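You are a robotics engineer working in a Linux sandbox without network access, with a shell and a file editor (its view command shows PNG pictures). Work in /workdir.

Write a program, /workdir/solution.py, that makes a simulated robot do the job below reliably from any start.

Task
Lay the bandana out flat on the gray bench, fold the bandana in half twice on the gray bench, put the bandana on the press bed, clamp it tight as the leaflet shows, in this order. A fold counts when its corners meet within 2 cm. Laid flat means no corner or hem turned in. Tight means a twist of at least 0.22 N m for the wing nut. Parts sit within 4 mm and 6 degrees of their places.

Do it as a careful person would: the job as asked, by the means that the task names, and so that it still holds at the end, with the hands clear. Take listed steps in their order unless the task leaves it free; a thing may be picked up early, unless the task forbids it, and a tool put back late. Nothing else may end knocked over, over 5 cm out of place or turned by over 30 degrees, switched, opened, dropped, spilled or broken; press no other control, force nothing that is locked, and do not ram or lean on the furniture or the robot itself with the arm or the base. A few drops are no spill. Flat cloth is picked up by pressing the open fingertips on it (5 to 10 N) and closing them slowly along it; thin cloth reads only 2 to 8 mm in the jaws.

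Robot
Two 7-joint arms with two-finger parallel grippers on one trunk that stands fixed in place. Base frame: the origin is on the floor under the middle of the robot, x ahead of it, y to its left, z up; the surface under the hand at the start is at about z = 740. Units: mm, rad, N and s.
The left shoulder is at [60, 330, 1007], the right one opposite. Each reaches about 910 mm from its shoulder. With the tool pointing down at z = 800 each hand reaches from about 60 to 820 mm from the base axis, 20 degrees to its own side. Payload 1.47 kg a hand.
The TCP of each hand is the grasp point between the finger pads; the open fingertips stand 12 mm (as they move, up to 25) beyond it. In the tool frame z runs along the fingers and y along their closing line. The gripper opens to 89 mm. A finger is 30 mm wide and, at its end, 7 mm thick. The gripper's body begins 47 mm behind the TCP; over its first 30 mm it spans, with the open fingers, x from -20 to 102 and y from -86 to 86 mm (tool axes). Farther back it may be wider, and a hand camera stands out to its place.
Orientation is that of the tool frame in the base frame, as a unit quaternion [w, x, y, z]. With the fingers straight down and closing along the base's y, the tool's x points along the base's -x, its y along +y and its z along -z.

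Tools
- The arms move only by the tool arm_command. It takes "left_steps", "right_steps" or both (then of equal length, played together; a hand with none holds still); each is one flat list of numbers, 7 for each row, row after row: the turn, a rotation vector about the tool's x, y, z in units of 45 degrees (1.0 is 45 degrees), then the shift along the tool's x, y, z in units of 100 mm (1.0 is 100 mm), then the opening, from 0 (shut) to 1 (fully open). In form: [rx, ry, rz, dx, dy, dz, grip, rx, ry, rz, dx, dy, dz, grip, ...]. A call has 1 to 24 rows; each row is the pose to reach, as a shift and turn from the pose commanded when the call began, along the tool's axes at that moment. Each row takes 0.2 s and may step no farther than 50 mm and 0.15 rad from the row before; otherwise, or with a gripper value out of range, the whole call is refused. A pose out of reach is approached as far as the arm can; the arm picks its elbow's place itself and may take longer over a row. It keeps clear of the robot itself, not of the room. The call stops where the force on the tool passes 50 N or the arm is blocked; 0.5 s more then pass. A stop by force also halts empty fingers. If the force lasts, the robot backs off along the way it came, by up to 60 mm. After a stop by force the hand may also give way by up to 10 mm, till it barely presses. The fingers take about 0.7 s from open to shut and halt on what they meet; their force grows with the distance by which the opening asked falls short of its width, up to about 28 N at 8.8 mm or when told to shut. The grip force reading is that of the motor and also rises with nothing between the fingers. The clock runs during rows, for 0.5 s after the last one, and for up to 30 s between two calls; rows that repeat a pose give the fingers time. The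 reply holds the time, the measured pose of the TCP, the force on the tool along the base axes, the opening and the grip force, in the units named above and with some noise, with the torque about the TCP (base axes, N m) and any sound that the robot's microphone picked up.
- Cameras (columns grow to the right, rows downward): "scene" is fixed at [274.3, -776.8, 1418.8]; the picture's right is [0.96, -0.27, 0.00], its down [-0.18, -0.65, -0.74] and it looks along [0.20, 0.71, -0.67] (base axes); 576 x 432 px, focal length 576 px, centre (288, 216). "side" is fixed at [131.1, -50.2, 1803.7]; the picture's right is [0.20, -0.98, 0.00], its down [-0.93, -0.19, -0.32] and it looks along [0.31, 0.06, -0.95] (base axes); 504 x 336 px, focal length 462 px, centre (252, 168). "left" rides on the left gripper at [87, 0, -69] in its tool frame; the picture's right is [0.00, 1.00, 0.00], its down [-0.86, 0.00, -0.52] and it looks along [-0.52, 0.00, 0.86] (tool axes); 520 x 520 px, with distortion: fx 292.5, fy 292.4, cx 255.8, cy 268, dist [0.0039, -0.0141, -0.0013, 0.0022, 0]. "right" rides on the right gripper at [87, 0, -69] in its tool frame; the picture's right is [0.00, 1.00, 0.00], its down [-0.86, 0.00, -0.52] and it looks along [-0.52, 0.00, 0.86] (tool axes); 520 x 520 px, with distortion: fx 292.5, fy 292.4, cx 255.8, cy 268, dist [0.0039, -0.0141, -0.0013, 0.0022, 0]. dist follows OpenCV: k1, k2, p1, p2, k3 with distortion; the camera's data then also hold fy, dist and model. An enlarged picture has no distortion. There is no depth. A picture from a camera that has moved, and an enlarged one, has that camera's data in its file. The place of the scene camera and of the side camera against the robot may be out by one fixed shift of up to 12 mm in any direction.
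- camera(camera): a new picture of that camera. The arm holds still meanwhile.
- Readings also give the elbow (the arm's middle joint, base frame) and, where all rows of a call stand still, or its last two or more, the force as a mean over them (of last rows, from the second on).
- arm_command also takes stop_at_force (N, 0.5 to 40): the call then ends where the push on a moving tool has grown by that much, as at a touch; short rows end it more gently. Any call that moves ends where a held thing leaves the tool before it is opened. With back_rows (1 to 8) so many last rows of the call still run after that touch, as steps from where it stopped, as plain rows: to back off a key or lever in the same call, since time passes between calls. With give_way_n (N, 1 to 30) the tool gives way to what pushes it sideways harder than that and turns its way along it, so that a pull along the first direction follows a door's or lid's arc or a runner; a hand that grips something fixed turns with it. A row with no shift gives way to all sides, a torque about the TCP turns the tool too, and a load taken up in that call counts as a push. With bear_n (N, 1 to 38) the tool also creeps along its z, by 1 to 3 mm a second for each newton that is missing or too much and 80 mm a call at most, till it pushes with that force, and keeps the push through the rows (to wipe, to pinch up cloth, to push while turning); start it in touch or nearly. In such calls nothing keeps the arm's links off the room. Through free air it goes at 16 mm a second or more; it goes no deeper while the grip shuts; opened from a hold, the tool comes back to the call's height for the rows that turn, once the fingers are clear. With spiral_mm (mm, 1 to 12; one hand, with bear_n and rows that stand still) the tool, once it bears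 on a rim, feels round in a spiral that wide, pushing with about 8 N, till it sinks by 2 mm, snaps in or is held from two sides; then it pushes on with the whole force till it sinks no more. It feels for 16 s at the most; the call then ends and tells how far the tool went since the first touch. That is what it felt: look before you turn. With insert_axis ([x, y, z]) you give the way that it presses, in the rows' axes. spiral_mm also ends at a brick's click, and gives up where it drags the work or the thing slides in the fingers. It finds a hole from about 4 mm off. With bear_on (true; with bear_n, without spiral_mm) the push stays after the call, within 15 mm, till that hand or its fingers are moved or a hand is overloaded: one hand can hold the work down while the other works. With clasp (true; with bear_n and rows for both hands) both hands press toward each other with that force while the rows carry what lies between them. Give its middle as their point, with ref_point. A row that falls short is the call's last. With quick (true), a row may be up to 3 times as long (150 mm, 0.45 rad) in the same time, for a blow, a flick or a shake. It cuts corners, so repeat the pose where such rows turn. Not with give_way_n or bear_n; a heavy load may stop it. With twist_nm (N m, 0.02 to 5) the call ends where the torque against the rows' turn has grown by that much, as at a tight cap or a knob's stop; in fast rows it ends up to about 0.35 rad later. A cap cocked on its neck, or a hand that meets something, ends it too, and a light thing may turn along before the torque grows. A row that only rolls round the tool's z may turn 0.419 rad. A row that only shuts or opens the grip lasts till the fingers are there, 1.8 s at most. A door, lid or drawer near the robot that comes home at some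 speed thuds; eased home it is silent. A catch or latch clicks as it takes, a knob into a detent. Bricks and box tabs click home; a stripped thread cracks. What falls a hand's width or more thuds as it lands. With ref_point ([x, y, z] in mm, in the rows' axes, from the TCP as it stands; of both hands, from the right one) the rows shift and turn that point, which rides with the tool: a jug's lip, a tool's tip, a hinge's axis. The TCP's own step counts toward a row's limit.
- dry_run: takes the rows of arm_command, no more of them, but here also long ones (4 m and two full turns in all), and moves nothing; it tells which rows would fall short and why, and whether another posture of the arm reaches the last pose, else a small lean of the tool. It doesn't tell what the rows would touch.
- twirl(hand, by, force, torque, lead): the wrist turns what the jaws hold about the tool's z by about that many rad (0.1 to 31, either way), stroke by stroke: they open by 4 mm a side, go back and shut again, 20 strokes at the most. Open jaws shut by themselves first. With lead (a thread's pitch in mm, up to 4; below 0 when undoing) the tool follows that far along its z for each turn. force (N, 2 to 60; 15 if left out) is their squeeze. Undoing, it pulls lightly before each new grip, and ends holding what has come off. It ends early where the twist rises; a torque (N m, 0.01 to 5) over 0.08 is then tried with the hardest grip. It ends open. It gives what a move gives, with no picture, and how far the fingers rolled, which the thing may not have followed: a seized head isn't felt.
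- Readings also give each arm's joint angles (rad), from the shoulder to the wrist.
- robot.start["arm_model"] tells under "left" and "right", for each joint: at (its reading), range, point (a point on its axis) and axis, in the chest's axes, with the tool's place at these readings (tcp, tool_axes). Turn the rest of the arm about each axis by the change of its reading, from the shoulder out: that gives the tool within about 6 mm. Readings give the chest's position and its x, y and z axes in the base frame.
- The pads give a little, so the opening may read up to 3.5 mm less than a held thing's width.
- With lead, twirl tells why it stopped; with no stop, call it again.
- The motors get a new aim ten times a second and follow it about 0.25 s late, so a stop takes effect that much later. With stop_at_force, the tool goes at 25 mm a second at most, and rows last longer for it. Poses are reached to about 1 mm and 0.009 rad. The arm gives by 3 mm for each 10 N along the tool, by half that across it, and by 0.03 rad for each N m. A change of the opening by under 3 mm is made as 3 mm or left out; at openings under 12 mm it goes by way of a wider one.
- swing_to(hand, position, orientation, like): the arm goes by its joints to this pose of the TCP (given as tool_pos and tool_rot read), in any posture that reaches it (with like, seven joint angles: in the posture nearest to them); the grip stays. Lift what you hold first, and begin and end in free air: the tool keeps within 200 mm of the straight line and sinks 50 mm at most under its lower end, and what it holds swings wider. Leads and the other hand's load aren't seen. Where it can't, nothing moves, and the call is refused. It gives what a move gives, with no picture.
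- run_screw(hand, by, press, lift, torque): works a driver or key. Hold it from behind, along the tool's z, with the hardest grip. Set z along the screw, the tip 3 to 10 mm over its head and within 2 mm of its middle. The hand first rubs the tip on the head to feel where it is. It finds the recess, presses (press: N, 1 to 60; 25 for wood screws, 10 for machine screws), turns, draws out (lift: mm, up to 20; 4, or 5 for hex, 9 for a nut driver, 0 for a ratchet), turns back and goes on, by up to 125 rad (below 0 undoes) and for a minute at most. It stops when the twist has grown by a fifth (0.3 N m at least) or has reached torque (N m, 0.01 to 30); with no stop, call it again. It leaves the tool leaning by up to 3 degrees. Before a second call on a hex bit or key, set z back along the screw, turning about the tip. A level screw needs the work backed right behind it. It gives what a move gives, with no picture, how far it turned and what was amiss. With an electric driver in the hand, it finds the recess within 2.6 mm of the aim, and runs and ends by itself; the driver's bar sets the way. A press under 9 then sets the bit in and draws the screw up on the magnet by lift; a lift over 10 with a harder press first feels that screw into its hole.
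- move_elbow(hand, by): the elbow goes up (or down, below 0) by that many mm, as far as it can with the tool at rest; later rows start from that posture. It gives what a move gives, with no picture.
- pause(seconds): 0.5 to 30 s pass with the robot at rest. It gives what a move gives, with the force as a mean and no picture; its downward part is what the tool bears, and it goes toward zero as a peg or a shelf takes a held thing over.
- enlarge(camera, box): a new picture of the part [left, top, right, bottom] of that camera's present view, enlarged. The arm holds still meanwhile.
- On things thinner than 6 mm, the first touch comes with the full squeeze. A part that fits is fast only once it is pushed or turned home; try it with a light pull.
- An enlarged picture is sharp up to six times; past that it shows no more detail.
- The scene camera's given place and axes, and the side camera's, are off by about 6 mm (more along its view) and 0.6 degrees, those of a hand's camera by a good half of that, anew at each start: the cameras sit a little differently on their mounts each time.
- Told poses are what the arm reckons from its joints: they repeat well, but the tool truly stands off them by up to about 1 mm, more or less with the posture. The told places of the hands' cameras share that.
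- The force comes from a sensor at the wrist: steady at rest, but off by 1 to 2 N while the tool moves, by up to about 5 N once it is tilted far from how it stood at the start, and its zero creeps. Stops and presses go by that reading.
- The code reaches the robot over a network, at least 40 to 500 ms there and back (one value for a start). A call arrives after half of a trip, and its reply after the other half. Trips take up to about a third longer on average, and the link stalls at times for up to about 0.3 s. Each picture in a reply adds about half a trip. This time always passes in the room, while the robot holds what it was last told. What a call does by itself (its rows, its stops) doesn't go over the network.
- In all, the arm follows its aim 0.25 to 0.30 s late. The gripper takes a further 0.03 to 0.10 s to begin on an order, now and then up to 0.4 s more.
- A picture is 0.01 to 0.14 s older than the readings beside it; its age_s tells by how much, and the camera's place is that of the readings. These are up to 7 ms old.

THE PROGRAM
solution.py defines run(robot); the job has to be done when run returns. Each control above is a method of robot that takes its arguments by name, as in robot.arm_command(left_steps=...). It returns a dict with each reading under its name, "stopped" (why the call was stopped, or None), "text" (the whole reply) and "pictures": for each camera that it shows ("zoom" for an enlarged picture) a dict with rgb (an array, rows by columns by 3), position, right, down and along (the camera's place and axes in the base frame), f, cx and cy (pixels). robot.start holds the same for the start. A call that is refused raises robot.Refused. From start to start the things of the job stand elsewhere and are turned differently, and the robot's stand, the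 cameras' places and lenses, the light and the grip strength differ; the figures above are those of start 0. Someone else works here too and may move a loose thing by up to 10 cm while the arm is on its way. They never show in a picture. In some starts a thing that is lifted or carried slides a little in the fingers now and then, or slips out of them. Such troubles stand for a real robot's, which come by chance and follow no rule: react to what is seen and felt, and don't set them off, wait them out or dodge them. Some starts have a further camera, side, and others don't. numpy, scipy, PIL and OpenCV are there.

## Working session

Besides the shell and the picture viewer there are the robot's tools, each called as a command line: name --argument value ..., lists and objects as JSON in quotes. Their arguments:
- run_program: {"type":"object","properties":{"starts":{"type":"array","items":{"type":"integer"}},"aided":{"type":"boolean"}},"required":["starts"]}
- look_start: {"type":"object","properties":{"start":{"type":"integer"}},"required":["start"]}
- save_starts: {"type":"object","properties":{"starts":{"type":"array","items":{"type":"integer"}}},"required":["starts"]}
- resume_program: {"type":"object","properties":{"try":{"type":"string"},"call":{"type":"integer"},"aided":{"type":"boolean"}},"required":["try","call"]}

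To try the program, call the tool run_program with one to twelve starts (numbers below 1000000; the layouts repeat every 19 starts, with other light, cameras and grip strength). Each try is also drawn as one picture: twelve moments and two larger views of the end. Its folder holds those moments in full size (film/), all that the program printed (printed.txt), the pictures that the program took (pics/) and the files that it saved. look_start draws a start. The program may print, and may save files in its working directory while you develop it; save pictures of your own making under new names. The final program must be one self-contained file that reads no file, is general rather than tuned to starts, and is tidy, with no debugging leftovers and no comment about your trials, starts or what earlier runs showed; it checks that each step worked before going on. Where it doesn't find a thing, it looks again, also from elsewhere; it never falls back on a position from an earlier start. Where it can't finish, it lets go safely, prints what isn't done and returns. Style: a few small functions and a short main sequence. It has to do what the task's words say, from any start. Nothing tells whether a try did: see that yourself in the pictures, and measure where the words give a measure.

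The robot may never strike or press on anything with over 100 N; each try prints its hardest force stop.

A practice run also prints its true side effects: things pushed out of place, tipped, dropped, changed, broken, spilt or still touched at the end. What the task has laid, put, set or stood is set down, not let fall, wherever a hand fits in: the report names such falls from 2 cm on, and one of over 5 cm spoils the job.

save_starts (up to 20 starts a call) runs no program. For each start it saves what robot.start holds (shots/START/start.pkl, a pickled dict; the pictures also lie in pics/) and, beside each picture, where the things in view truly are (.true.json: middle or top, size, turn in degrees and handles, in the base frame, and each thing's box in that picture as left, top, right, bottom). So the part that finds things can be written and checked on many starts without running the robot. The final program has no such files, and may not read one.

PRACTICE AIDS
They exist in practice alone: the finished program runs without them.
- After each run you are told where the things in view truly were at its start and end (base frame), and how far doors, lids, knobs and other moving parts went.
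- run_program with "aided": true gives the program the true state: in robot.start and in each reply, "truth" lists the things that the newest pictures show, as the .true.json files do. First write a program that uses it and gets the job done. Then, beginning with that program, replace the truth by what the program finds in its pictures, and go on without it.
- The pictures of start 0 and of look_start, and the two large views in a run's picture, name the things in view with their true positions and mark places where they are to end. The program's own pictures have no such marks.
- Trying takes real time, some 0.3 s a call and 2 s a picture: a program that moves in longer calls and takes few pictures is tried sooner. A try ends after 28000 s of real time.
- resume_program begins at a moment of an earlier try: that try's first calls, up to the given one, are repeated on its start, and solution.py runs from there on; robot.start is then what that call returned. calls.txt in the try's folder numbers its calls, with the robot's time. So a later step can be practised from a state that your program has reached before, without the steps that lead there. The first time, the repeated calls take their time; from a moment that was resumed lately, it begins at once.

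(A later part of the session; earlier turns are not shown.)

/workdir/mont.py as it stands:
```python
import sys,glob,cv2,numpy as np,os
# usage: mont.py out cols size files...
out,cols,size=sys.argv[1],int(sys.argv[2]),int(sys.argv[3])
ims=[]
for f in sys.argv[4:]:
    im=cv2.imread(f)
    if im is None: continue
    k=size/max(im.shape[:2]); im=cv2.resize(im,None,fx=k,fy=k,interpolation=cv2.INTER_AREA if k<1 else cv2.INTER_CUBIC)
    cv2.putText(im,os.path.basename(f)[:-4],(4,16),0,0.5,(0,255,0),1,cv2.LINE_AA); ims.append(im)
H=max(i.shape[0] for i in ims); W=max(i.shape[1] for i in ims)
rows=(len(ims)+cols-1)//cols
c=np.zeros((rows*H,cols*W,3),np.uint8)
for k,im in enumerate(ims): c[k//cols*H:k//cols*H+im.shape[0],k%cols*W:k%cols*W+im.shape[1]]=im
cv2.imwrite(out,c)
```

run_program --starts '[57,59,60,62,64,65,67,68,69,71,73,75]' --aided true

```text
start 57: the program ran to its end; ended at 1328 s after 448 calls; force stops 0; side effects: none; picture: runs/040_start57/film.png
truly, at the start (base frame, mm): bandana middle [508.0, 29.0, 767.0], its own corners [[420.0, 99.0, 741.0], [506.0, 31.0, 741.0], [566.0, -64.0, 741.0], [513.0, 75.0, 779.0]], 17% lying open; gray bench top [618.0, -10.0, 740.0], turned -90.0 degrees; press bed top [433.0, -335.0, 756.0], turned -90.0 degrees; diamond resist plate middle [437.0, 283.0, 770.0], turned -85.0 degrees; pressure puck middle [318.0, 212.0, 757.0], turned -85.0 degrees; clamp bar middle [425.0, 417.0, 762.0], turned -85.0 degrees; stop collar middle [346.0, 345.0, 757.0], turned -85.0 degrees; steel washer middle [528.0, 231.0, 757.0], turned -85.0 degrees; stop collar middle [516.0, 360.0, 757.0], turned -85.0 degrees; steel washer middle [587.0, 236.0, 757.0], turned -85.0 degrees; wing nut middle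 [244.0, 289.0, 748.0], turned 0.0 degrees; wing nut middle [663.0, 260.0, 748.0], turned 60.0 degrees; press parts board middle [434.0, 318.0, 750.0], turned -85.0 degrees; shibori press middle [433.0, -335.0, 782.0], turned -90.0 degrees; press leaflet middle [770.0, -75.0, 873.0], turned -75.0 degrees
truly, at the end (base frame, mm): bandana middle [433.0, -64.0, 742.0], its own corners [[599.0, 11.0, 751.0], [584.0, -3.0, 741.0], [265.0, 14.0, 744.0], [275.0, 10.0, 754.0]], 50% lying open; gray bench top [618.0, -10.0, 740.0], turned -90.0 degrees; press bed top [433.0, -336.0, 756.0], turned -90.0 degrees; diamond resist plate middle [437.0, 283.0, 770.0], turned -85.0 degrees; pressure puck middle [318.0, 212.0, 757.0], turned -85.0 degrees; clamp bar middle [425.0, 417.0, 762.0], turned -85.0 degrees; stop collar middle [346.0, 345.0, 757.0], turned -85.0 degrees; steel washer middle [528.0, 231.0, 757.0], turned -85.0 degrees; stop collar middle [516.0, 360.0, 757.0], turned -85.0 degrees; steel washer middle [587.0, 236.0, 757.0], turned -85.0 degrees; wing nut middle [244.0, 289.0, 748.0], turned 0.0 degrees; wing nut middle [663.0, 260.0, 748.0], turned 60.0 degrees; press leaflet middle [783.0, -71.0, 873.0], turned -78.0 degrees; shibori press middle [433.0, -336.0, 782.0], turned -90.0 degrees
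exception, see log

start 59: the program ran to its end; ended at 1240 s after 479 calls; force stops 0; side effects: none; picture: runs/040_start59/film.png
truly, at the start (base frame, mm): bandana middle [485.0, 126.0, 765.0], its own corners [[379.0, 160.0, 747.0], [464.0, 137.0, 741.0], [597.0, 83.0, 741.0], [445.0, 159.0, 781.0]], 17% lying open; gray bench top [668.0, 140.0, 740.0], turned -90.0 degrees; press bed top [483.0, -185.0, 756.0], turned -90.0 degrees; diamond resist plate middle [481.0, 426.0, 770.0], turned -92.0 degrees; pressure puck middle [353.0, 371.0, 757.0], turned -92.0 degrees; clamp bar middle [486.0, 560.0, 762.0], turned -92.0 degrees; stop collar middle [399.0, 499.0, 757.0], turned -92.0 degrees; steel washer middle [563.0, 362.0, 757.0], turned -92.0 degrees; stop collar middle [568.0, 492.0, 757.0], turned -92.0 degrees; steel washer middle [623.0, 360.0, 757.0], turned -92.0 degrees; wing nut middle [291.0, 386.0, 748.0], turned 6.0 degrees; wing nut middle [678.0, 574.0, 748.0], turned 21.0 degrees; press parts board middle [482.0, 461.0, 750.0], turned -92.0 degrees; shibori press middle [483.0, -185.0, 782.0], turned -90.0 degrees; press leaflet middle [794.0, 74.0, 873.0], turned -82.0 degrees
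truly, at the end (base frame, mm): bandana middle [488.0, -208.0, 761.0], its own corners [[441.0, -108.0, 758.0], [440.0, -110.0, 759.0], [445.0, -112.0, 762.0], [449.0, -106.0, 758.0]], 25% lying open; gray bench top [668.0, 140.0, 740.0], turned -90.0 degrees; press bed top [483.0, -184.0, 756.0], turned -90.0 degrees; diamond resist plate middle [483.0, -184.0, 776.0], turned -90.0 degrees; pressure puck middle [483.0, -184.0, 784.0], turned -92.0 degrees; clamp bar middle [483.0, -184.0, 801.0], turned -90.0 degrees; stop collar middle [623.0, -185.0, 760.0], turned -93.0 degrees; steel washer middle [342.0, -184.0, 810.0], turned -165.0 degrees; stop collar middle [342.0, -184.0, 760.0], turned -92.0 degrees; steel washer middle [622.0, -184.0, 810.0], turned -141.0 degrees; wing nut middle [343.0, -184.0, 821.0], turned 164.0 degrees; wing nut middle [623.0, -184.0, 821.0], turned 175.0 degrees; press parts board middle [482.0, 461.0, 750.0], turned -92.0 degrees; shibori press middle [483.0, -184.0, 782.0], turned -90.0 degrees

start 60: the program ran to its end; ended at 1744 s after 677 calls; force stops 0; side effects: press nut1 is still touched; picture: runs/040_start60/film.png
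truly, at the start (base frame, mm): bandana middle [487.0, 83.0, 767.0], its own corners [[382.0, 121.0, 741.0], [480.0, 81.0, 741.0], [556.0, 15.0, 741.0], [483.0, 125.0, 792.0]], 16% lying open; gray bench top [668.0, 40.0, 740.0], turned -90.0 degrees; press bed top [483.0, -285.0, 756.0], turned -90.0 degrees; diamond resist plate middle [483.0, 330.0, 770.0], turned -90.0 degrees; pressure puck middle [358.0, 270.0, 757.0], turned -90.0 degrees; clamp bar middle [515.0, 496.0, 757.0], turned 103.0 degrees; stop collar middle [398.0, 400.0, 757.0], turned -90.0 degrees; steel washer middle [568.0, 270.0, 757.0], turned -90.0 degrees; stop collar middle [568.0, 400.0, 757.0], turned -90.0 degrees; steel washer middle [628.0, 270.0, 757.0], turned -90.0 degrees; wing nut middle [308.0, 307.0, 756.0], turned 86.0 degrees; wing nut middle [765.0, 291.0, 748.0], turned 41.0 degrees; press parts board middle [483.0, 365.0, 750.0], turned -90.0 degrees; shibori press middle [483.0, -285.0, 782.0], turned -90.0 degrees
truly, at the end (base frame, mm): bandana middle [500.0, -279.0, 760.0], its own corners [[467.0, -181.0, 767.0], [466.0, -171.0, 761.0], [471.0, -168.0, 760.0], [472.0, -186.0, 770.0]], 27% lying open; gray bench top [668.0, 40.0, 740.0], turned -90.0 degrees; press bed top [483.0, -287.0, 756.0], turned -91.0 degrees; diamond resist plate middle [484.0, -287.0, 777.0], turned -91.0 degrees; pressure puck middle [484.0, -287.0, 784.0], turned -90.0 degrees; clamp bar middle [484.0, -287.0, 801.0], turned 89.0 degrees; stop collar middle [624.0, -288.0, 760.0], turned -90.0 degrees; steel washer middle [344.0, -286.0, 810.0], turned -142.0 degrees; stop collar middle [344.0, -286.0, 760.0], turned -90.0 degrees; steel washer middle [623.0, -288.0, 810.0],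 turned -128.0 degrees; wing nut middle [343.0, -286.0, 822.0], turned 96.0 degrees; wing nut middle [623.0, -289.0, 821.0], turned -133.0 degrees; shibori press middle [483.0, -287.0, 782.0], turned -91.0 degrees; press parts board middle [483.0, 365.0, 750.0], turned -90.0 degrees; press leaflet middle [793.0, -1.0, 873.0], turned -83.0 degrees
exception, see log

start 62: the program ran to its end; ended at 1593 s after 577 calls; force stops 0; side effects: none; picture: runs/040_start62/film.png
truly, at the start (base frame, mm): bandana middle [513.0, 151.0, 763.0], its own corners [[399.0, 208.0, 751.0], [509.0, 167.0, 741.0], [604.0, 75.0, 741.0], [489.0, 162.0, 788.0]], 19% lying open; gray bench top [618.0, 140.0, 740.0], turned -90.0 degrees; press bed top [433.0, -185.0, 756.0], turned -90.0 degrees; diamond resist plate middle [439.0, 441.0, 770.0], turned -88.0 degrees; pressure puck middle [316.0, 377.0, 757.0], turned -88.0 degrees; clamp bar middle [434.0, 576.0, 762.0], turned -88.0 degrees; stop collar middle [351.0, 508.0, 757.0], turned -88.0 degrees; steel washer middle [526.0, 384.0, 757.0], turned -88.0 degrees; stop collar middle [521.0, 514.0, 757.0], turned -88.0 degrees; steel washer middle [586.0, 386.0, 757.0], turned -88.0 degrees; wing nut middle [245.0, 367.0, 748.0], turned 103.0 degrees; wing nut middle [635.0, 418.0, 750.0], turned -99.0 degrees; shibori press middle [433.0, -185.0, 782.0], turned -90.0 degrees; press leaflet middle [768.0, 194.0, 873.0], turned -86.0 degrees; press parts board middle [437.0, 476.0, 750.0], turned -88.0 degrees
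truly, at the end (base frame, mm): bandana middle [448.0, -205.0, 760.0], its own corners [[390.0, -126.0, 764.0], [386.0, -111.0, 758.0], [380.0, -115.0, 758.0], [377.0, -123.0, 758.0]], 26% lying open; gray bench top [618.0, 140.0, 740.0], turned -90.0 degrees; press bed top [432.0, -184.0, 756.0], turned -90.0 degrees; diamond resist plate middle [433.0, -184.0, 776.0], turned -90.0 degrees; pressure puck middle [434.0, -184.0, 784.0], turned -90.0 degrees; clamp bar middle [432.0, -184.0, 801.0], turned -90.0 degrees; stop collar middle [573.0, -183.0, 760.0], turned -74.0 degrees; steel washer middle [292.0, -185.0, 810.0], turned -160.0 degrees; stop collar middle [293.0, -184.0, 760.0], turned -87.0 degrees; steel washer middle [572.0, -184.0, 810.0], turned -140.0 degrees; wing nut middle [292.0, -185.0, 821.0], turned 176.0 degrees; wing nut middle [572.0, -184.0, 821.0], turned 148.0 degrees; press parts board middle [437.0, 480.0, 750.0], turned -89.0 degrees; shibori press middle [432.0, -184.0, 782.0], turned -90.0 degrees

start 64: the program ran to its end; ended at 1543 s after 565 calls; force stops 0; side effects: none; picture: runs/040_start64/film.png
truly, at the start (base frame, mm): bandana middle [476.0, 138.0, 766.0], its own corners [[366.0, 164.0, 741.0], [460.0, 122.0, 740.0], [554.0, 82.0, 741.0], [463.0, 181.0, 790.0]], 16% lying open; gray bench top [668.0, 90.0, 740.0], turned -90.0 degrees; press bed top [483.0, -235.0, 756.0], turned -90.0 degrees; diamond resist plate middle [501.0, 411.0, 770.0], turned -87.0 degrees; pressure puck middle [379.0, 344.0, 757.0], turned -87.0 degrees; clamp bar middle [494.0, 545.0, 762.0], turned -87.0 degrees; stop collar middle [412.0, 476.0, 757.0], turned -87.0 degrees; steel washer middle [589.0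, 355.0, 757.0], turned -87.0 degrees; stop collar middle [582.0, 485.0, 757.0], turned -87.0 degrees; steel washer middle [649.0, 359.0, 757.0], turned -87.0 degrees; wing nut middle [349.0, 472.0, 758.0], turned -87.0 degrees; wing nut middle [746.0, 480.0, 748.0], turned -149.0 degrees; press parts board middle [499.0, 445.0, 750.0], turned -87.0 degrees; shibori press middle [483.0, -235.0, 782.0], turned -90.0 degrees
truly, at the end (base frame, mm): bandana middle [484.0, -254.0, 761.0], its own corners [[416.0, -166.0, 758.0], [420.0, -165.0, 758.0], [419.0, -170.0, 761.0], [417.0, -171.0, 759.0]], 26% lying open; gray bench top [668.0, 90.0, 740.0], turned -90.0 degrees; press bed top [483.0, -235.0, 756.0], turned -90.0 degrees; diamond resist plate middle [484.0, -234.0, 777.0], turned -90.0 degrees; pressure puck middle [484.0, -234.0, 784.0], turned -87.0 degrees; clamp bar middle [484.0, -235.0, 801.0], turned -90.0 degrees; stop collar middle [623.0, -235.0, 760.0], turned -87.0 degrees; steel washer middle [624.0, -235.0, 810.0], turned -135.0 degrees; stop collar middle [343.0, -234.0, 760.0], turned -86.0 degrees; steel washer middle [343.0, -234.0, 810.0], turned -153.0 degrees; wing nut middle [349.0, 472.0, 758.0], turned -87.0 degrees; wing nut middle [343.0, -235.0, 822.0], turned 97.0 degrees; press parts board middle [499.0, 446.0, 750.0], turned -87.0 degrees; shibori press middle [483.0, -235.0, 782.0], turned -90.0 degrees
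exception, see log

start 65: the program ran to its end; ended at 637 s after 285 calls; force stops 0; side effects: none; picture: runs/040_start65/film.png
truly, at the start (base frame, mm): bandana middle [566.0, 159.0, 764.0], its own corners [[467.0, 214.0, 743.0], [559.0, 161.0, 741.0], [671.0, 100.0, 741.0], [546.0, 163.0, 796.0]], 18% lying open; gray bench top [718.0, 190.0, 740.0], turned -90.0 degrees; press bed top [533.0, -135.0, 756.0], turned -90.0 degrees; diamond resist plate middle [528.0, 490.0, 770.0], turned -91.0 degrees; pressure puck middle [354.0, 392.0, 754.0], turned 96.0 degrees; clamp bar middle [531.0, 625.0, 762.0], turned -91.0 degrees; stop collar middle [445.0, 561.0, 757.0], turned -91.0 degrees; steel washer middle [612.0, 428.0, 757.0], turned -91.0 degrees; stop collar middle [615.0, 558.0, 757.0], turned -91.0 degrees; steel washer middle [672.0, 427.0, 757.0], turned -91.0 degrees; wing nut middle [348.0, 533.0, 756.0], turned -107.0 degrees; wing nut middle [763.0, 524.0, 748.0], turned -79.0 degrees; shibori press middle [533.0, -135.0, 782.0], turned -90.0 degrees; press parts board middle [529.0, 525.0, 750.0], turned -91.0 degrees
truly, at the end (base frame, mm): bandana middle [546.0, -148.0, 761.0], its own corners [[499.0, -53.0, 761.0], [502.0, -48.0, 758.0], [500.0, -48.0, 759.0], [499.0, -56.0, 760.0]], 23% lying open; gray bench top [718.0, 190.0, 740.0], turned -90.0 degrees; press bed top [533.0, -135.0, 756.0], turned -90.0 degrees; diamond resist plate middle [534.0, -134.0, 777.0], turned -90.0 degrees; pressure puck middle [534.0, -134.0, 785.0], turned 91.0 degrees; clamp bar middle [531.0, 625.0, 762.0], turned -91.0 degrees; stop collar middle [673.0, -135.0, 760.0], turned -92.0 degrees; steel washer middle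 [612.0, 428.0, 757.0], turned -91.0 degrees; stop collar middle [392.0, -135.0, 760.0], turned -92.0 degrees; steel washer middle [672.0, 427.0, 757.0], turned -91.0 degrees; wing nut middle [349.0, 535.0, 756.0], turned -107.0 degrees; wing nut middle [763.0, 524.0, 748.0], turned -79.0 degrees; press parts board middle [529.0, 525.0, 750.0], turned -91.0 degrees; shibori press middle [533.0, -135.0, 782.0], turned -90.0 degrees
exception, see log

start 67: the program ran to its end; ended at 1338 s after 513 calls; force stops 0; side effects: none; picture: runs/040_start67/film.png
truly, at the start (base frame, mm): bandana middle [422.0, -20.0, 765.0], its own corners [[310.0, -15.0, 752.0], [415.0, -17.0, 741.0], [533.0, -44.0, 741.0], [393.0, 19.0, 768.0]], 16% lying open; gray bench top [618.0, -10.0, 740.0], turned -90.0 degrees; press bed top [433.0, -335.0, 756.0], turned -90.0 degrees; diamond resist plate middle [423.0, 292.0, 770.0], turned -88.0 degrees; pressure puck middle [301.0, 227.0, 757.0], turned -88.0 degrees; clamp bar middle [417.0, 427.0, 762.0], turned -88.0 degrees; stop collar middle [335.0, 358.0, 757.0], turned -88.0 degrees; steel washer middle [511.0, 236.0, 757.0], turned -88.0 degrees; stop collar middle [505.0, 366.0, 757.0], turned -88.0 degrees; steel washer middle [570.0, 238.0, 757.0], turned -88.0 degrees; wing nut middle [272.0, 356.0, 758.0], turned -88.0 degrees; wing nut middle [688.0, 355.0, 748.0], turned -116.0 degrees; press parts board middle [421.0, 327.0, 750.0], turned -88.0 degrees; shibori press middle [433.0, -335.0, 782.0], turned -90.0 degrees; press leaflet middle [787.0, 1.0, 873.0], turned -88.0 degrees
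truly, at the end (base frame, mm): bandana middle [435.0, -333.0, 759.0], its own corners [[379.0, -235.0, 759.0], [390.0, -232.0, 758.0], [378.0, -243.0, 763.0], [373.0, -245.0, 758.0]], 27% lying open; gray bench top [618.0, -10.0, 740.0], turned -90.0 degrees; press bed top [433.0, -335.0, 756.0], turned -90.0 degrees; diamond resist plate middle [434.0, -334.0, 777.0], turned -90.0 degrees; pressure puck middle [434.0, -334.0, 784.0], turned -88.0 degrees; clamp bar middle [434.0, -335.0, 801.0], turned -90.0 degrees; stop collar middle [574.0, -334.0, 760.0], turned -87.0 degrees; steel washer middle [573.0, -335.0, 810.0], turned -127.0 degrees; stop collar middle [293.0, -335.0, 760.0], turned -87.0 degrees; steel washer middle [293.0, -335.0, 810.0], turned -146.0 degrees; wing nut middle [272.0, 356.0, 758.0], turned -88.0 degrees; wing nut middle [396.0, -88.0, 747.0], turned -39.0 degrees; shibori press middle [433.0, -335.0, 782.0], turned -90.0 degrees; press parts board middle [421.0, 327.0, 750.0], turned -88.0 degrees; press leaflet middle [787.0, 1.0, 873.0], turned -88.0 degrees
exception, see log

start 68: the program ran to its end; ended at 1112 s after 436 calls; force stops 0; side effects: none; picture: runs/040_start68/film.png
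truly, at the start (base frame, mm): bandana middle [550.0, 53.0, 761.0], its own corners [[465.0, 128.0, 747.0], [525.0, 82.0, 741.0], [629.0, -33.0, 741.0], [534.0, 80.0, 779.0]], 18% lying open; gray bench top [718.0, 40.0, 740.0], turned -90.0 degrees; press bed top [533.0, -285.0, 756.0], turned -90.0 degrees; diamond resist plate middle [517.0, 334.0, 770.0], turned -87.0 degrees; pressure puck middle [395.0, 268.0, 757.0], turned -87.0 degrees; clamp bar middle [511.0, 469.0, 762.0], turned -87.0 degrees; stop collar middle [429.0, 400.0, 757.0], turned -87.0 degrees; steel washer middle [605.0, 278.0, 757.0], turned -87.0 degrees; stop collar middle [599.0, 408.0, 757.0], turned -87.0 degrees; steel washer middle [665.0, 280.0, 757.0], turned -87.0 degrees; wing nut middle [366.0, 397.0, 758.0], turned -87.0 degrees; wing nut middle [810.0, 399.0, 748.0], turned -92.0 degrees; press parts board middle [516.0, 369.0, 750.0], turned -87.0 degrees; shibori press middle [533.0, -285.0, 782.0], turned -90.0 degrees
truly, at the end (base frame, mm): bandana middle [525.0, -278.0, 759.0], its own corners [[470.0, -187.0, 761.0], [474.0, -178.0, 758.0], [468.0, -178.0, 759.0], [462.0, -189.0, 761.0]], 27% lying open; gray bench top [718.0, 40.0, 740.0], turned -90.0 degrees; press bed top [533.0, -285.0, 756.0], turned -90.0 degrees; diamond resist plate middle [533.0, -284.0, 776.0], turned -90.0 degrees; pressure puck middle [533.0, -284.0, 784.0], turned -87.0 degrees; clamp bar middle [533.0, -284.0, 801.0], turned -90.0 degrees; stop collar middle [393.0, -284.0, 760.0], turned -87.0 degrees; steel washer middle [673.0, -284.0, 810.0], turned -127.0 degrees; stop collar middle [673.0, -284.0, 760.0], turned -71.0 degrees; steel washer middle [393.0, -285.0, 810.0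], turned -140.0 degrees; wing nut middle [393.0, -285.0, 821.0], turned -3.0 degrees; wing nut middle [673.0, -285.0, 821.0], turned 15.0 degrees; press parts board middle [515.0, 369.0, 750.0], turned -87.0 degrees; shibori press middle [533.0, -285.0, 782.0], turned -90.0 degrees

start 69: the program ran to its end; ended at 1349 s after 531 calls; force stops 0; side effects: none; picture: runs/040_start69/film.png
truly, at the start (base frame, mm): bandana middle [568.0, 127.0, 766.0], its own corners [[481.0, 194.0, 751.0], [558.0, 133.0, 741.0], [645.0, 76.0, 741.0], [562.0, 153.0, 799.0]], 14% lying open; gray bench top [718.0, 140.0, 740.0], turned -90.0 degrees; press bed top [533.0, -185.0, 756.0], turned -90.0 degrees; diamond resist plate middle [559.0, 468.0, 770.0], turned 89.0 degrees; pressure puck middle [537.0, 345.0, 755.0], turned -99.0 degrees; clamp bar middle [530.0, 580.0, 762.0], turned -96.0 degrees; stop collar middle [438.0, 525.0, 757.0], turned -96.0 degrees; steel washer middle [592.0, 377.0, 757.0], turned -96.0 degrees; stop collar middle [607.0, 506.0, 757.0], turned -96.0 degrees; steel washer middle [652.0, 370.0, 757.0], turned -96.0 degrees; wing nut middle [356.0, 488.0, 756.0], turned 75.0 degrees; wing nut middle [828.0, 383.0, 748.0], turned 114.0 degrees; shibori press middle [533.0, -185.0, 782.0], turned -90.0 degrees; press leaflet middle [865.0, 26.0, 873.0], turned -92.0 degrees; press parts board middle [519.0, 481.0, 750.0], turned -96.0 degrees
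truly, at the end (base frame, mm): bandana middle [537.0, -177.0, 759.0], its own corners [[490.0, -70.0, 761.0], [502.0, -68.0, 758.0], [495.0, -82.0, 766.0], [487.0, -84.0, 761.0]], 28% lying open; gray bench top [718.0, 140.0, 740.0], turned -90.0 degrees; press bed top [533.0, -186.0, 756.0], turned -90.0 degrees; diamond resist plate middle [534.0, -186.0, 776.0], turned 90.0 degrees; pressure puck middle [534.0, -186.0, 784.0], turned -43.0 degrees; clamp bar middle [533.0, -186.0, 801.0], turned -90.0 degrees; stop collar middle [393.0, -187.0, 760.0], turned -98.0 degrees; steel washer middle [673.0, -185.0, 809.0], turned -153.0 degrees; stop collar middle [674.0, -185.0, 760.0], turned -98.0 degrees; steel washer middle [393.0, -187.0, 811.0], turned -162.0 degrees; wing nut middle [393.0, -187.0, 822.0], turned 136.0 degrees; wing nut middle [673.0, -185.0, 820.0], turned -6.0 degrees; press parts board middle [519.0, 481.0, 750.0], turned -96.0 degrees; shibori press middle [533.0, -186.0, 782.0], turned -90.0 degrees

start 71: the program ran to its end; ended at 1189 s after 468 calls; force stops 0; side effects: none; picture: runs/040_start71/film.png
truly, at the start (base frame, mm): bandana middle [439.0, -18.0, 763.0], its own corners [[331.0, 9.0, 741.0], [413.0, 1.0, 741.0], [553.0, -63.0, 741.0], [412.0, 11.0, 781.0]], 18% lying open; gray bench top [668.0, -10.0, 740.0], turned -90.0 degrees; press bed top [483.0, -335.0, 756.0], turned -90.0 degrees; diamond resist plate middle [509.0, 311.0, 770.0], turned -89.0 degrees; pressure puck middle [319.0, 256.0, 754.0], turned -1.0 degrees; clamp bar middle [507.0, 446.0, 762.0], turned -89.0 degrees; stop collar middle [423.0, 379.0, 757.0], turned -89.0 degrees; steel washer middle [595.0, 252.0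, 757.0], turned -89.0 degrees; stop collar middle [593.0, 382.0, 757.0], turned -89.0 degrees; steel washer middle [655.0, 253.0, 757.0], turned -89.0 degrees; wing nut middle [295.0, 313.0, 748.0], turned 72.0 degrees; wing nut middle [646.0, 157.0, 748.0], turned -136.0 degrees; shibori press middle [483.0, -335.0, 782.0], turned -90.0 degrees; press parts board middle [508.0, 346.0, 750.0], turned -89.0 degrees; press leaflet middle [830.0, 15.0, 873.0], turned -94.0 degrees
truly, at the end (base frame, mm): bandana middle [498.0, -347.0, 760.0], its own corners [[451.0, -255.0, 760.0], [452.0, -249.0, 758.0], [445.0, -250.0, 758.0], [446.0, -258.0, 760.0]], 26% lying open; gray bench top [668.0, -10.0, 740.0], turned -90.0 degrees; press bed top [483.0, -335.0, 756.0], turned -90.0 degrees; diamond resist plate middle [484.0, -334.0, 776.0], turned -90.0 degrees; pressure puck middle [484.0, -334.0, 784.0], turned -5.0 degrees; clamp bar middle [482.0, -334.0, 801.0], turned -90.0 degrees; stop collar middle [343.0, -334.0, 760.0], turned -89.0 degrees; steel washer middle [623.0, -335.0, 809.0], turned -125.0 degrees; stop collar middle [624.0, -334.0, 760.0], turned -89.0 degrees; steel washer middle [343.0, -335.0, 810.0], turned -143.0 degrees; wing nut middle [343.0, -335.0, 822.0], turned 169.0 degrees; wing nut middle [623.0, -335.0, 821.0], turned 109.0 degrees; press parts board middle [508.0, 346.0, 750.0], turned -89.0 degrees; shibori press middle [483.0, -335.0, 782.0], turned -90.0 degrees

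start 73: the program ran to its end; ended at 1333 s after 482 calls; force stops 0; side effects: none; picture: runs/040_start73/film.png
truly, at the start (base frame, mm): bandana middle [492.0, 99.0, 761.0], its own corners [[387.0, 153.0, 741.0], [484.0, 126.0, 741.0], [546.0, -11.0, 745.0], [455.0, 127.0, 765.0]], 19% lying open; gray bench top [618.0, 90.0, 740.0], turned -90.0 degrees; press bed top [433.0, -235.0, 756.0], turned -90.0 degrees; diamond resist plate middle [445.0, 413.0, 770.0], turned -85.0 degrees; pressure puck middle [326.0, 342.0, 757.0], turned -85.0 degrees; clamp bar middle [433.0, 547.0, 762.0], turned -85.0 degrees; stop collar middle [354.0, 475.0, 757.0], turned -85.0 degrees; steel washer middle [535.0, 361.0, 757.0], turned -85.0 degrees; stop collar middle [524.0, 490.0, 757.0], turned -85.0 degrees; steel washer middle [595.0, 366.0, 757.0], turned -85.0 degrees; wing nut middle [253.0, 373.0, 750.0], turned 104.0 degrees; wing nut middle [696.0, 446.0, 748.0], turned 151.0 degrees; press parts board middle [442.0, 448.0, 750.0], turned -85.0 degrees; press leaflet middle [737.0, -10.0, 873.0], turned -92.0 degrees; shibori press middle [433.0, -235.0, 782.0], turned -90.0 degrees
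truly, at the end (base frame, mm): bandana middle [433.0, -237.0, 760.0], its own corners [[380.0, -135.0, 758.0], [380.0, -142.0, 762.0], [387.0, -145.0, 763.0], [390.0, -135.0, 758.0]], 26% lying open; gray bench top [618.0, 90.0, 740.0], turned -90.0 degrees; press bed top [433.0, -235.0, 756.0], turned -90.0 degrees; diamond resist plate middle [433.0, -234.0, 776.0], turned -90.0 degrees; pressure puck middle [433.0, -234.0, 784.0], turned -85.0 degrees; clamp bar middle [433.0, -234.0, 801.0], turned -90.0 degrees; stop collar middle [573.0, -235.0, 760.0], turned -84.0 degrees; steel washer middle [572.0, -234.0, 809.0], turned -145.0 degrees; stop collar middle [293.0, -235.0, 760.0], turned -85.0 degrees; steel washer middle [292.0, -235.0, 811.0], turned -160.0 degrees; wing nut middle [293.0, -234.0, 822.0], turned -32.0 degrees; wing nut middle [573.0, -235.0, 820.0], turned 10.0 degrees; press parts board middle [442.0, 448.0, 750.0], turned -85.0 degrees; shibori press middle [433.0, -235.0, 782.0], turned -90.0 degrees

start 75: the program ran to its end; ended at 1289 s after 427 calls; force stops 0; side effects: bandana is still touched; picture: runs/040_start75/film.png
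truly, at the start (base frame, mm): bandana middle [471.0, -21.0, 764.0], its own corners [[364.0, 29.0, 750.0], [453.0, -21.0, 741.0], [576.0, -71.0, 741.0], [425.0, -5.0, 792.0]], 18% lying open; gray bench top [618.0, 40.0, 740.0], turned -90.0 degrees; press bed top [433.0, -285.0, 756.0], turned -90.0 degrees; diamond resist plate middle [413.0, 344.0, 770.0], turned -92.0 degrees; pressure puck middle [286.0, 289.0, 757.0], turned -92.0 degrees; clamp bar middle [419.0, 479.0, 762.0], turned -92.0 degrees; stop collar middle [331.0, 417.0, 757.0], turned -92.0 degrees; steel washer middle [496.0, 281.0, 757.0], turned -92.0 degrees; stop collar middle [501.0, 411.0, 757.0], turned -92.0 degrees; steel washer middle [556.0, 279.0, 757.0], turned -92.0 degrees; wing nut middle [369.0, 243.0, 748.0], turned -28.0 degrees; wing nut middle [706.0, 481.0, 748.0], turned 56.0 degrees; shibori press middle [433.0, -285.0, 782.0], turned -90.0 degrees; press parts board middle [415.0, 379.0, 750.0], turned -92.0 degrees; press leaflet middle [750.0, -42.0, 873.0], turned -83.0 degrees
truly, at the end (base frame, mm): bandana middle [427.0, 23.0, 743.0], its own corners [[271.0, 192.0, 744.0], [539.0, 158.0, 740.0], [516.0, -136.0, 740.0], [270.0, -140.0, 741.0]], 82% lying open; gray bench top [618.0, 40.0, 740.0], turned -90.0 degrees; press bed top [433.0, -283.0, 756.0], turned -90.0 degrees; diamond resist plate middle [413.0, 344.0, 770.0], turned -92.0 degrees; pressure puck middle [286.0, 289.0, 757.0], turned -92.0 degrees; clamp bar middle [419.0, 479.0, 762.0], turned -92.0 degrees; stop collar middle [331.0, 417.0, 757.0], turned -92.0 degrees; steel washer middle [496.0, 281.0, 757.0], turned -92.0 degrees; stop collar middle [501.0, 411.0, 757.0], turned -92.0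 degrees; steel washer middle [556.0, 279.0, 757.0], turned -92.0 degrees; wing nut middle [385.0, 234.0, 747.0], turned 84.0 degrees; wing nut middle [706.0, 481.0, 748.0], turned 56.0 degrees; shibori press middle [433.0, -283.0, 782.0], turned -90.0 degrees; press parts board middle [415.0, 379.0, 750.0], turned -92.0 degrees; press leaflet middle [750.0, -42.0, 873.0], turned -83.0 degrees
exception, see log
```

```bash
cd /workdir; for s in 57 59 60 62 64 65 67 68 69 71 73 75; do echo "=== $s"; grep -n -E "TROUBLE|RECOVER|NOT SITTING|DONE|OFFSET|Error|Missing|REFUSED" runs/040_start$s/log.txt | cut -c1-150; grep -c "^FLAT" runs/040_start$s/log.txt; grep -E "^[0-9]+ (arm_c|swing)" runs/040_start$s/log.txt | tail -1 | cut -c1-40; done
```

```text
=== 57
139:TROUBLE the hems cannot be gripped for the second fold
631:TROUBLE the bandana cannot be lifted for the first fold
690:    if _t.time() - s.t0 > CAP and not getattr(s, 'capped', 0): s.capped = 1; raise SystemError('time cap')
692:SystemError: time cap
31
447 arm_c 1324.2 6996s  l[283.1, -142.3,
=== 59
200:OFFSET [13.8  3.3] 156.1123809814453
201:CLOTH DONE
664:ALL DONE
6
479 arm_c 1240.2 3451s  r[446.9, -442.7,
=== 60
159:TROUBLE the second fold is not true
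517:OFFSET [17.9  2. ] 61.018585205078125
518:CLOTH DONE
984:    if _t.time() - s.t0 > CAP and not getattr(s, 'capped', 0): s.capped = 1; raise SystemError('time cap')
986:SystemError: time cap
21
676 arm_c 1739.2 6984s  r[623.2, -288.6,
=== 62
153:OFFSET [-94.  257.3] 164.9511947631836
169:OFFSET [16.2  3.6] 158.19891357421875
170:CLOTH DONE
590:RECOVER the nut is not in the hand left [635.1 417.7 752.  270.2  -0.1   0.4   0. ] 3.1
605:RECOVER the nut is not in the hand left [634.5 418.  758.  225.1   0.    0.    0. ] 3.1
620:RECOVER the nut is not in the hand left [632.3 414.4 774.8 165.    0.    0.1   0. ] 0.0
635:RECOVER the nut is not in the hand left [633.1 414.3 752.  270.    0.    0.3   0. ] 3.1
650:RECOVER the nut is not in the hand left [633.9 408.7 751.9 225.   -0.1   0.3   0. ] 3.1
666:RECOVER the nut is not in the hand left [631.2 405.5 763.4 165.    0.1   0.    0. ] 0.0
681:RECOVER the nut is not in the hand left [632.  405.9 751.9 270.    0.1   0.2   0. ] 3.1
696:RECOVER the nut is not in the hand left [633.4 400.2 751.7 224.8   0.1   0.2   0. ] 3.1
712:RECOVER the nut is not in the hand left [635.  402.  764.8 165.1   0.1  -0.    0. ] 0.0
727:RECOVER the nut is not in the hand left [636.1 401.4 752.5 270.1   0.1   0.2   0. ] 3.1
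808:ALL DONE
4
577 swing 1592.5 4608s  r[391.2, -442.5,
=== 64
219:OFFSET [  4.5 -13.8] 80.24974060058594
220:CLOTH DONE
911:    raise Missing('no %s is to be seen' % kind)
912:<run_path>.Missing: no nut is to be seen
7
559 arm_c 1523.6 4157s  l[463.9, 492.1, 
=== 65
154:OFFSET [13.9  2.4] 153.93939590454102
155:CLOTH DONE
340:NOT SITTING
435:    raise Missing('no %s is to be seen' % kind)
436:<run_path>.Missing: no puck is to be seen
4
284 arm_c 637.1 1828s  r[402.8, -315.2, 
=== 67
219:OFFSET [ 2.6 -3.8] 73.51589965820312
220:CLOTH DONE
627:RECOVER the nut is not in the hand left [394.5 -76.8 758.6   6.    0.1  -0.2   0. ] 10.4
795:    raise Missing('no %s is to be seen' % kind)
796:<run_path>.Missing: no nut is to be seen
7
512 arm_c 1337.5 3367s  l[434.0, 68.3, 9
=== 68
154:OFFSET [-7.6  2.5] 74.17220306396484
155:CLOTH DONE
607:ALL DONE
4
436 arm_c 1112.3 2795s  r[492.2, -542.3,
=== 69
178:OFFSET [4.7 4.4] 67.31098937988281
179:CLOTH DONE
362:RECOVER the puck is not in the hand left [536.  342.1 748.8 180.   -0.2   0.1   0. ] 0.0
734:ALL DONE
5
531 swing 1348.6 3571s  l[493.4, 469.3, 
=== 71
154:OFFSET [ 18.7 -11.2] 158.39439392089844
155:CLOTH DONE
643:ALL DONE
4
468 arm_c 1189.0 3079s  r[439.6, -590.3,
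=== 73
204:OFFSET [8.1 2.4] 157.32839965820312
205:CLOTH DONE
669:ALL DONE
6
482 swing 1332.5 3803s  r[394.9, -492.3,
=== 75
183:OFFSET [31.5  4.9] 53.9008903503418
199:OFFSET [39.4 -8.1] 51.34019088745117
215:OFFSET [42.8 -8.6] 53.41027069091797
231:OFFSET [ 63.7 -22.8] 27.265127182006836
248:OFFSET [ 69.  -14.2] 112.3909969329834
258:TROUBLE the bandana did not come onto the bed in shape
661:    if _t.time() - s.t0 > CAP and not getattr(s, 'capped', 0): s.capped = 1; raise SystemError('time cap')
663:SystemError: time cap
25
426 arm_c 1278.2 6994s {'stop_at_force':
```

```bash
cd /workdir && sed -n 300,350p runs/040_start65/log.txt | cut -c1-220; grep -h FELT runs/040_start*/log.txt
```

```text
CLOSER right stud 0.87 [ 391.9 -134.9] off 0.2 0 0 0.96
208 arm_c 502.2 1529s  r[670.6, -221.6, 916.4] F[-0.1, -0.4, -0.4] T0.01 w40.0 q[ 0.6  0.  -1.4] e1228 
209 pic r
CLOSER right stud 0.84 [ 671.9 -134.8] off 0.4 0 0 0.96
STUDS [array([ 391.9, -134.9]), array([ 671.9, -134.8])]
210 arm_c 506.5 1535s  l[328.1, 420.0, 982.8] F[0.0, 0.1, 0.2] T0.0 w39.6 q[-0.9 -0.2 -0.3] e1229 r[482.8, -395.8, 924.6] F[0.0, -0.3, -0.3] T0.01 w40.0 q[-0.1 -0.1 -1.7] e1303 
211 pic l
TILE puck [-125.  555.] 0.91 [354.1 389.5] 0
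212 pic l
CHECK 0.76
213 arm_c 511.4 1541s  l[354.5, 302.0, 861.0] F[0.0, 0.3, -0.2] T0.0 w39.6 q[-0.5  0.6  1.4] e1283 
214 pic l
CLOSER left puck 0.78 [354.5 389.8] off 0.5 0 0 1.0
215 arm_c 516.9 1547s  l[354.7, 389.7, 815.2] F[0.0, 0.0, 0.1] T0.0 w49.9 q[-0.3 -0.  -1. ] e1303 
216 arm_c 521.5 1552s {'stop_at_force': 3.0} l[354.4, 390.0, 770.7] F[-0.2, -0.1, 1.0] T0.0 w49.7 q[-0.1 -0.  -1. ] e1304 stopped in row 20 (left hand): the force on the tool changed by as much as was asked; the commande
217 arm_c 524.2 1557s  l[354.5, 390.2, 775.3] F[-1.1, 0.2, 4.0] T0.0 w38.4 q[-0.1 -0.  -1. ] e1304 
PICK left puck floor 748.1 [354.5 390.  750.3 135.1  -0.   -0.    0. ] 38.4 [-1.1  0.2  4. ]
218 arm_c 525.4 1560s  l[355.2, 389.7, 810.4] F[0.1, -0.2, 0.2] T-0.01 w36.8 q[-0.3 -0.  -1. ] e1304 
219 arm_c 528.1 1565s  l[470.4, 124.0, 778.2] F[0.2, 0.0, 0.1] T0.0 w36.8 q[ 0.3  0.3 -0.2] e1271 
220 arm_c 529.5 1570s {'stop_at_force': 3.0} l[470.7, 124.2, 773.3] F[0.1, -0.1, 0.4] T0.0 w36.8 q[ 0.3  0.3 -0.2] e1270 stopped in row 4 (left hand): the force on the tool changed by as much as was asked; the commanded 
221 arm_c 531.5 1573s  l[469.5, 124.2, 812.8] F[0.1, 0.1, -0.2] T0.0 w48.8 q[ 0.2  0.3 -0.2] e1282 
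222 arm_c 537.0 1578s  l[483.9, 514.3, 925.3] F[0.2, -0.2, -0.3] T0.0 w40.0 q[ 0.  -0.1 -0.4] e1299 r[471.5, -34.9, 923.9] F[0.3, -0.9, 0.1] T0.01 w40.0 q[ 0.2  0.3 -0.9] e1286 
223 arm_c 538.5 1581s  l[483.6, 514.3, 925.4] F[0.0, 0.0, -0.1] T0.0 w40.0 q[ 0.  -0.1 -0.4] e1299 r[470.2, 37.9, 848.7] F[0.1, -0.4, -0.5] T0.02 w40.0 q[ 0.4  0.3 -0.7] e1254 
224 pic r
CLOSER right puck 0.85 [470.3 123.3] off 1.2 0 0 1.0
225 arm_c 542.6 1588s  r[470.4, 123.8, 786.4] F[0.3, -0.4, -0.2] T0.02 w48.1 q[0.7 0.  0.9] e1200 
226 arm_c 545.6 1591s {'stop_at_force': 3.0} r[470.7, 123.5, 762.8] F[0.1, -0.7, 0.2] T0.01 w48.1 q[0.7 0.  0.9] e1190 stopped in row 12 (right hand): the force on the tool changed by as much as was asked; the commanded 
227 arm_c 547.8 1595s  r[469.5, 123.2, 766.2] F[0.1, -0.6, -0.1] T0.0 w38.0 q[0.7 0.  0.9] e1193 
PICK right puck floor 739.9 [ 470.1  123.3  741.2 -179.9   -0.    -0.     0. ] 38.0 [ 0.1 -0.6 -0.1]
228 arm_c 549.0 1599s  r[469.7, 122.6, 802.0] F[0.0, -0.6, -0.4] T0.0 w38.0 q[0.7 0.  0.8] e1207 
229 arm_c 552.1 1605s  r[531.5, -135.3, 820.7] F[-0.1, -0.6, -0.5] T0.01 w38.0 q[ 0.3 -0.1  0.4] e1267 
230 arm_c 553.9 1619s {'stop_at_force': 6} r[531.2, -134.4, 811.7] F[0.0, 1.6, 0.3] T0.01 w38.0 q[ 0.3 -0.1  0.4] e1263 
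PECK puck 0 False [-0.3  0.1] -6.1 [0.  1.6 0.3] [0.05, 0.01, 0.0] 38.0
231 arm_c 554.7 1629s {'stop_at_force': 6} r[531.5, -135.0, 808.1] F[-0.1, 1.9, 0.5] T0.01 w38.0 q[ 0.4 -0.1  0.4] e1263 
232 arm_c 556.5 1662s {'stop_at_force': 8} r[532.3, -134.5, 801.9] F[-1.0, 0.2, 5.7] T-0.01 w38.0 q[ 0.4 -0.1  0.4] e1260 
SEAT puck 777.5 775.6 [-1.   0.2  5.7] [ 0.   0.1 -0. ] 38.0
233 arm_c 559.0 1677s  r[531.6, -135.4, 839.1] F[-0.1, -0.4, -0.5] T0.0 w49.9 q[ 0.3 -0.1  0.4] e1272 
234 arm_c 560.6 1679s  r[532.0, -134.2, 845.6] F[0.2, -0.6, -0.1] T0.0 w0.0 q[ 0.3 -0.1  0.4] e1273 
235 arm_c 564.4 1692s {'stop_at_force': 10} r[532.5, -134.2, 817.4] F[-2.8, -1.8, 7.5] T-0.01 w0.0 q[ 0.3 -0.1  0.4] e1264 
FELT puck 795.50044999595 792.4000499999499
NOT SITTING
236 arm_c 568.4 1705s  r[390.5, -221.3, 911.7] F[0.1, -0.7, -0.6] T0.01 w40.0 q[-0.3 -0.1 -1.2] e1300 
237 pic r
CLOSER right stud 0.86 [ 391.8 -134.8] off 0.2 0 0 0.96
238 arm_c 571.2 1711s  r[672.3, -221.1, 916.0] F[-0.1, -0.5, -0.6] T0.0 w40.0 q[ 0.6 -0.2 -1.5] e1226 
239 pic r
CLOSER right stud 0.83 [ 671.9 -134.6] off 0.2 0 0 0.96
STUDS [array([ 391.8, -134.8]), array([ 671.9, -134.6])]
240 arm_c 573.5 1715s  r[531.6, -204.1, 983.5] F[-0.1, -0.2, -0.2] T0.01 w40.0 q[ 0.  -0.2 -1.5] e1299 
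241 pic r
TILE puck [8.3 0.8] 0.20 [ 532.5 -175.3] 0
FELT plate 791.0 789.8003999932
FELT puck 793.8003999932 792.1000499999
FELT bar 808.6000499999 808.2002499947502
FELT bar 808.2002499947502 808.3002499965
FELT plate 791.0 789.8002499977499
FELT puck 793.8002499977499 792.5002499925002
FELT bar 809.0002499925002 808.6
FELT bar 808.6 808.40044999415
FELT plate 791.0 790.1000499995
FELT puck 794.1000499995 793.0004999870004
FELT bar 809.5004999870004 808.80004999975
FELT bar 808.80004999975 808.5001999974
FELT plate 791.0 789.800499993
FELT puck 793.800499993 792.40024999775
FELT bar 808.90024999775 808.3002499965
FELT bar 808.3002499965 808.3003999952
FELT plate 791.0 791.50044999595
FELT puck 795.50044999595 792.4000499999499
FELT plate 791.0 789.9003999964
FELT puck 793.9003999964 792.5
FELT bar 809.0 808.400499993
FELT bar 808.400499993 808.500199999
FELT plate 791.0 789.7
FELT puck 793.7 792.50004999995
FELT bar 809.00004999995 808.4000999996999
FELT bar 808.4000999996999 808.4000999996999
FELT plate 791.0 790.1000999998
FELT puck 794.1000999998 793.1000499999
FELT bar 809.6000499999 808.7000999994001
FELT bar 808.7000999994001 808.8000499998999
FELT plate 791.0 790.2003999968001
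FELT puck 794.2003999968001 792.7001999992001
FELT bar 809.2001999992001 808.6002499985
FELT bar 808.6002499985 808.600199999
FELT plate 791.0 789.8
FELT puck 793.8 792.7003999932001
FELT bar 809.2003999932001 808.50044999595
FELT bar 808.50044999595 808.8000499998999
```

```bash
cd /workdir && grep -n -E "TILE nut|CHECK|CLOSER left nut|pic" runs/040_start64/log.txt | awk -F: '$1>520' | head -90 | cut -c1-150
```

```text
523:367 pic r
526:369 pic r
533:373 pic l
534:TILE nut [-130.  650.] 0.54 [347.7 472.4] 6
535:374 pic l
536:CHECK 0.54
538:376 pic l
539:CLOSER left nut 0.62 [349.1 472.1] off 1.4 6 1 0.955
541:378 pic l
542:TILE nut [-130.  570.] 0.37 [377.1 344.9] 252
543:379 pic l
544:CHECK 0.43
545:TILE nut [-130.  570.] 0.33 [401.5 383.7] 36
546:380 pic l
547:CHECK 0.32
548:TILE nut [-130.  570.] 0.27 [400.2 405.5] 24
550:382 pic l
551:TILE nut [-130.  730.] 0.54 [347.7 470.5] 0
552:383 pic l
553:CHECK 0.59
554:TILE nut [-130.  730.] 0.35 [412.1 473. ] 114
555:384 pic l
556:CHECK 0.50
557:TILE nut [-130.  730.] 0.31 [398.4 423.7] 342
558:385 pic l
559:CHECK 0.35
560:TILE nut [-130.  730.] 0.29 [393.4 525.5] 42
562:387 pic l
563:TILE nut [ 50. 570.] 0.43 [588.4 354.9] 330
564:388 pic l
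565:CHECK 0.50
566:TILE nut [ 50. 570.] 0.40 [649.6 358. ] 246
567:389 pic l
568:CHECK 0.47
569:TILE nut [ 50. 570.] 0.34 [601.5 394.9] 24
570:390 pic l
571:CHECK 0.29
572:TILE nut [ 50. 570.] 0.31 [599.6 416.2] 162
573:391 pic l
574:CHECK 0.30
575:TILE nut [ 50. 570.] 0.27 [599.  436.8] 342
577:393 pic l
578:TILE nut [ 50. 730.] 0.45 [580.2 484.3] 300
579:394 pic l
580:CHECK 0.50
581:TILE nut [ 50. 730.] 0.42 [643.4 487.4] 120
582:395 pic l
583:CHECK 0.33
584:TILE nut [ 50. 730.] 0.38 [590.9 563. ] 324
585:396 pic l
586:CHECK 0.29
587:TILE nut [ 50. 730.] 0.37 [593.4 536.2] 156
588:397 pic l
589:CHECK 0.35
590:TILE nut [ 50. 730.] 0.37 [599.  434.9] 342
591:398 pic l
592:CHECK 0.36
594:400 pic l
595:TILE nut [-130.  890.] 0.36 [391.5 551.8] 330
596:401 pic l
597:CHECK 0.33
598:TILE nut [-130.  890.] 0.25 [319.6 553.7] 324
601:404 pic l
602:TILE nut [-120.  400.] 0.16 [274.6 107.4] 294
605:407 pic l
606:TILE nut [ 50. 890.] 0.37 [592.1 563. ] 330
607:408 pic l
608:CHECK 0.33
609:TILE nut [ 50. 890.] 0.25 [592.1 538.7] 18
611:410 pic l
612:TILE nut [ 70. 400.] 0.08 [517.7 108. ] 48
614:412 pic l
615:TILE nut [230. 570.] 0.32 [646.5 358. ] 114
616:413 pic l
617:CHECK 0.44
618:TILE nut [230. 570.] 0.30 [679.  333.7] 138
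620:415 pic l
621:TILE nut [230. 730.] 0.63 [744.6 478.7] 120
622:416 pic l
623:CHECK 0.63
625:418 pic l
626:CLOSER left nut 0.58 [745.9 479.7] off 1.7 120 0 1.005
637:428 pic l
638:CLOSER left nut 0.69 [453.7  21.7] off 1.7 144 0 1.005
641:431 pic r
645:434 pic l
646:TILE nut [-30. 260.] 0.65 [452.7  21.2] 144
647:435 pic l
648:CHECK 0.66
650:437 pic l
```

```bash
cd /workdir && grep -n -E "TILE nut|CHECK|CLOSER left nut|pic" runs/040_start67/log.txt | awk -F: '$1>520' | head -24 | cut -c1-150; echo; grep -n -E "TILE nut|CHECK|CLOSER left nut|pic|PICK left nut" runs/040_start68/log.txt | awk -F: '$1>440' | head -24 | cut -c1-150; python3 mont.py v/a.png 4 380 runs/040_start64/p373.png runs/040_start64/p374.png runs/040_start64/p376.png runs/040_start64/p383.png runs/040_start64/p384.png runs/040_start64/p388.png runs/040_start64/p379.png runs/040_start64/p394.png
```

```text
521:365 pic r
524:367 pic r
531:371 pic l
532:TILE nut [-130.  650.] 0.56 [270. 356.] 0
533:372 pic l
534:CHECK 0.60
536:374 pic l
537:CLOSER left nut 0.59 [272.7 354.7] off 3.0 0 1 1.005
539:376 pic l
540:TILE nut [-130.  570.] 0.45 [270.6 357.9] 0
541:377 pic l
542:CHECK 0.64
544:379 pic l
545:CLOSER left nut 0.59 [272.6 354.9] off 3.6 0 1 1.005
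547:381 pic l
548:TILE nut [-130.  730.] 0.59 [270.  354.1] 180
549:382 pic l
550:CHECK 0.64
552:384 pic l
553:CLOSER left nut 0.59 [272.3 354.8] off 2.4 0 1 0.955
555:386 pic l
556:TILE nut [ 50. 570.] 0.45 [570.  237.2] 300
557:387 pic l
558:CHECK 0.49

450:315 pic l
460:323 pic r
463:325 pic r
466:327 pic r
474:332 pic l
475:TILE nut [-130.  650.] 0.51 [363.6 396.8] 168
476:333 pic l
477:CHECK 0.56
479:335 pic l
480:CLOSER left nut 0.48 [366.3 396.4] off 2.7 12 2 1.005
484:PICK left nut floor 748.2 [366.5 396.5 748.9 180.   -0.    0.    0. ] 38.4 [-0.5 -0.1 -0.4]
490:344 pic l
491:CLOSER left nut 0.64 [469.  -19.3] off 2.8 102 1 1.005
494:347 pic r
519:368 pic l
520:TILE nut [230. 650.] 0.45 [809.2 398.6] 174
521:369 pic l
522:CHECK 0.51
524:371 pic l
525:CLOSER left nut 0.58 [809.2 400. ] off 1.3 180 0 1.005
529:PICK left nut floor 740.2 [809.2 399.9 744.  180.  -10.   -1.    0. ] 38.4 [0.  0.1 1.7]
536:381 pic l
537:CLOSER left nut 0.50 [468.7 -23.7] off 2.1 288 0 1.005
541:PICK left nut floor 740.3 [471.8 -35.3 749.  107.8  -0.3   0.1   0. ] 18.9 [-2.8 -1.4 11.5]
```

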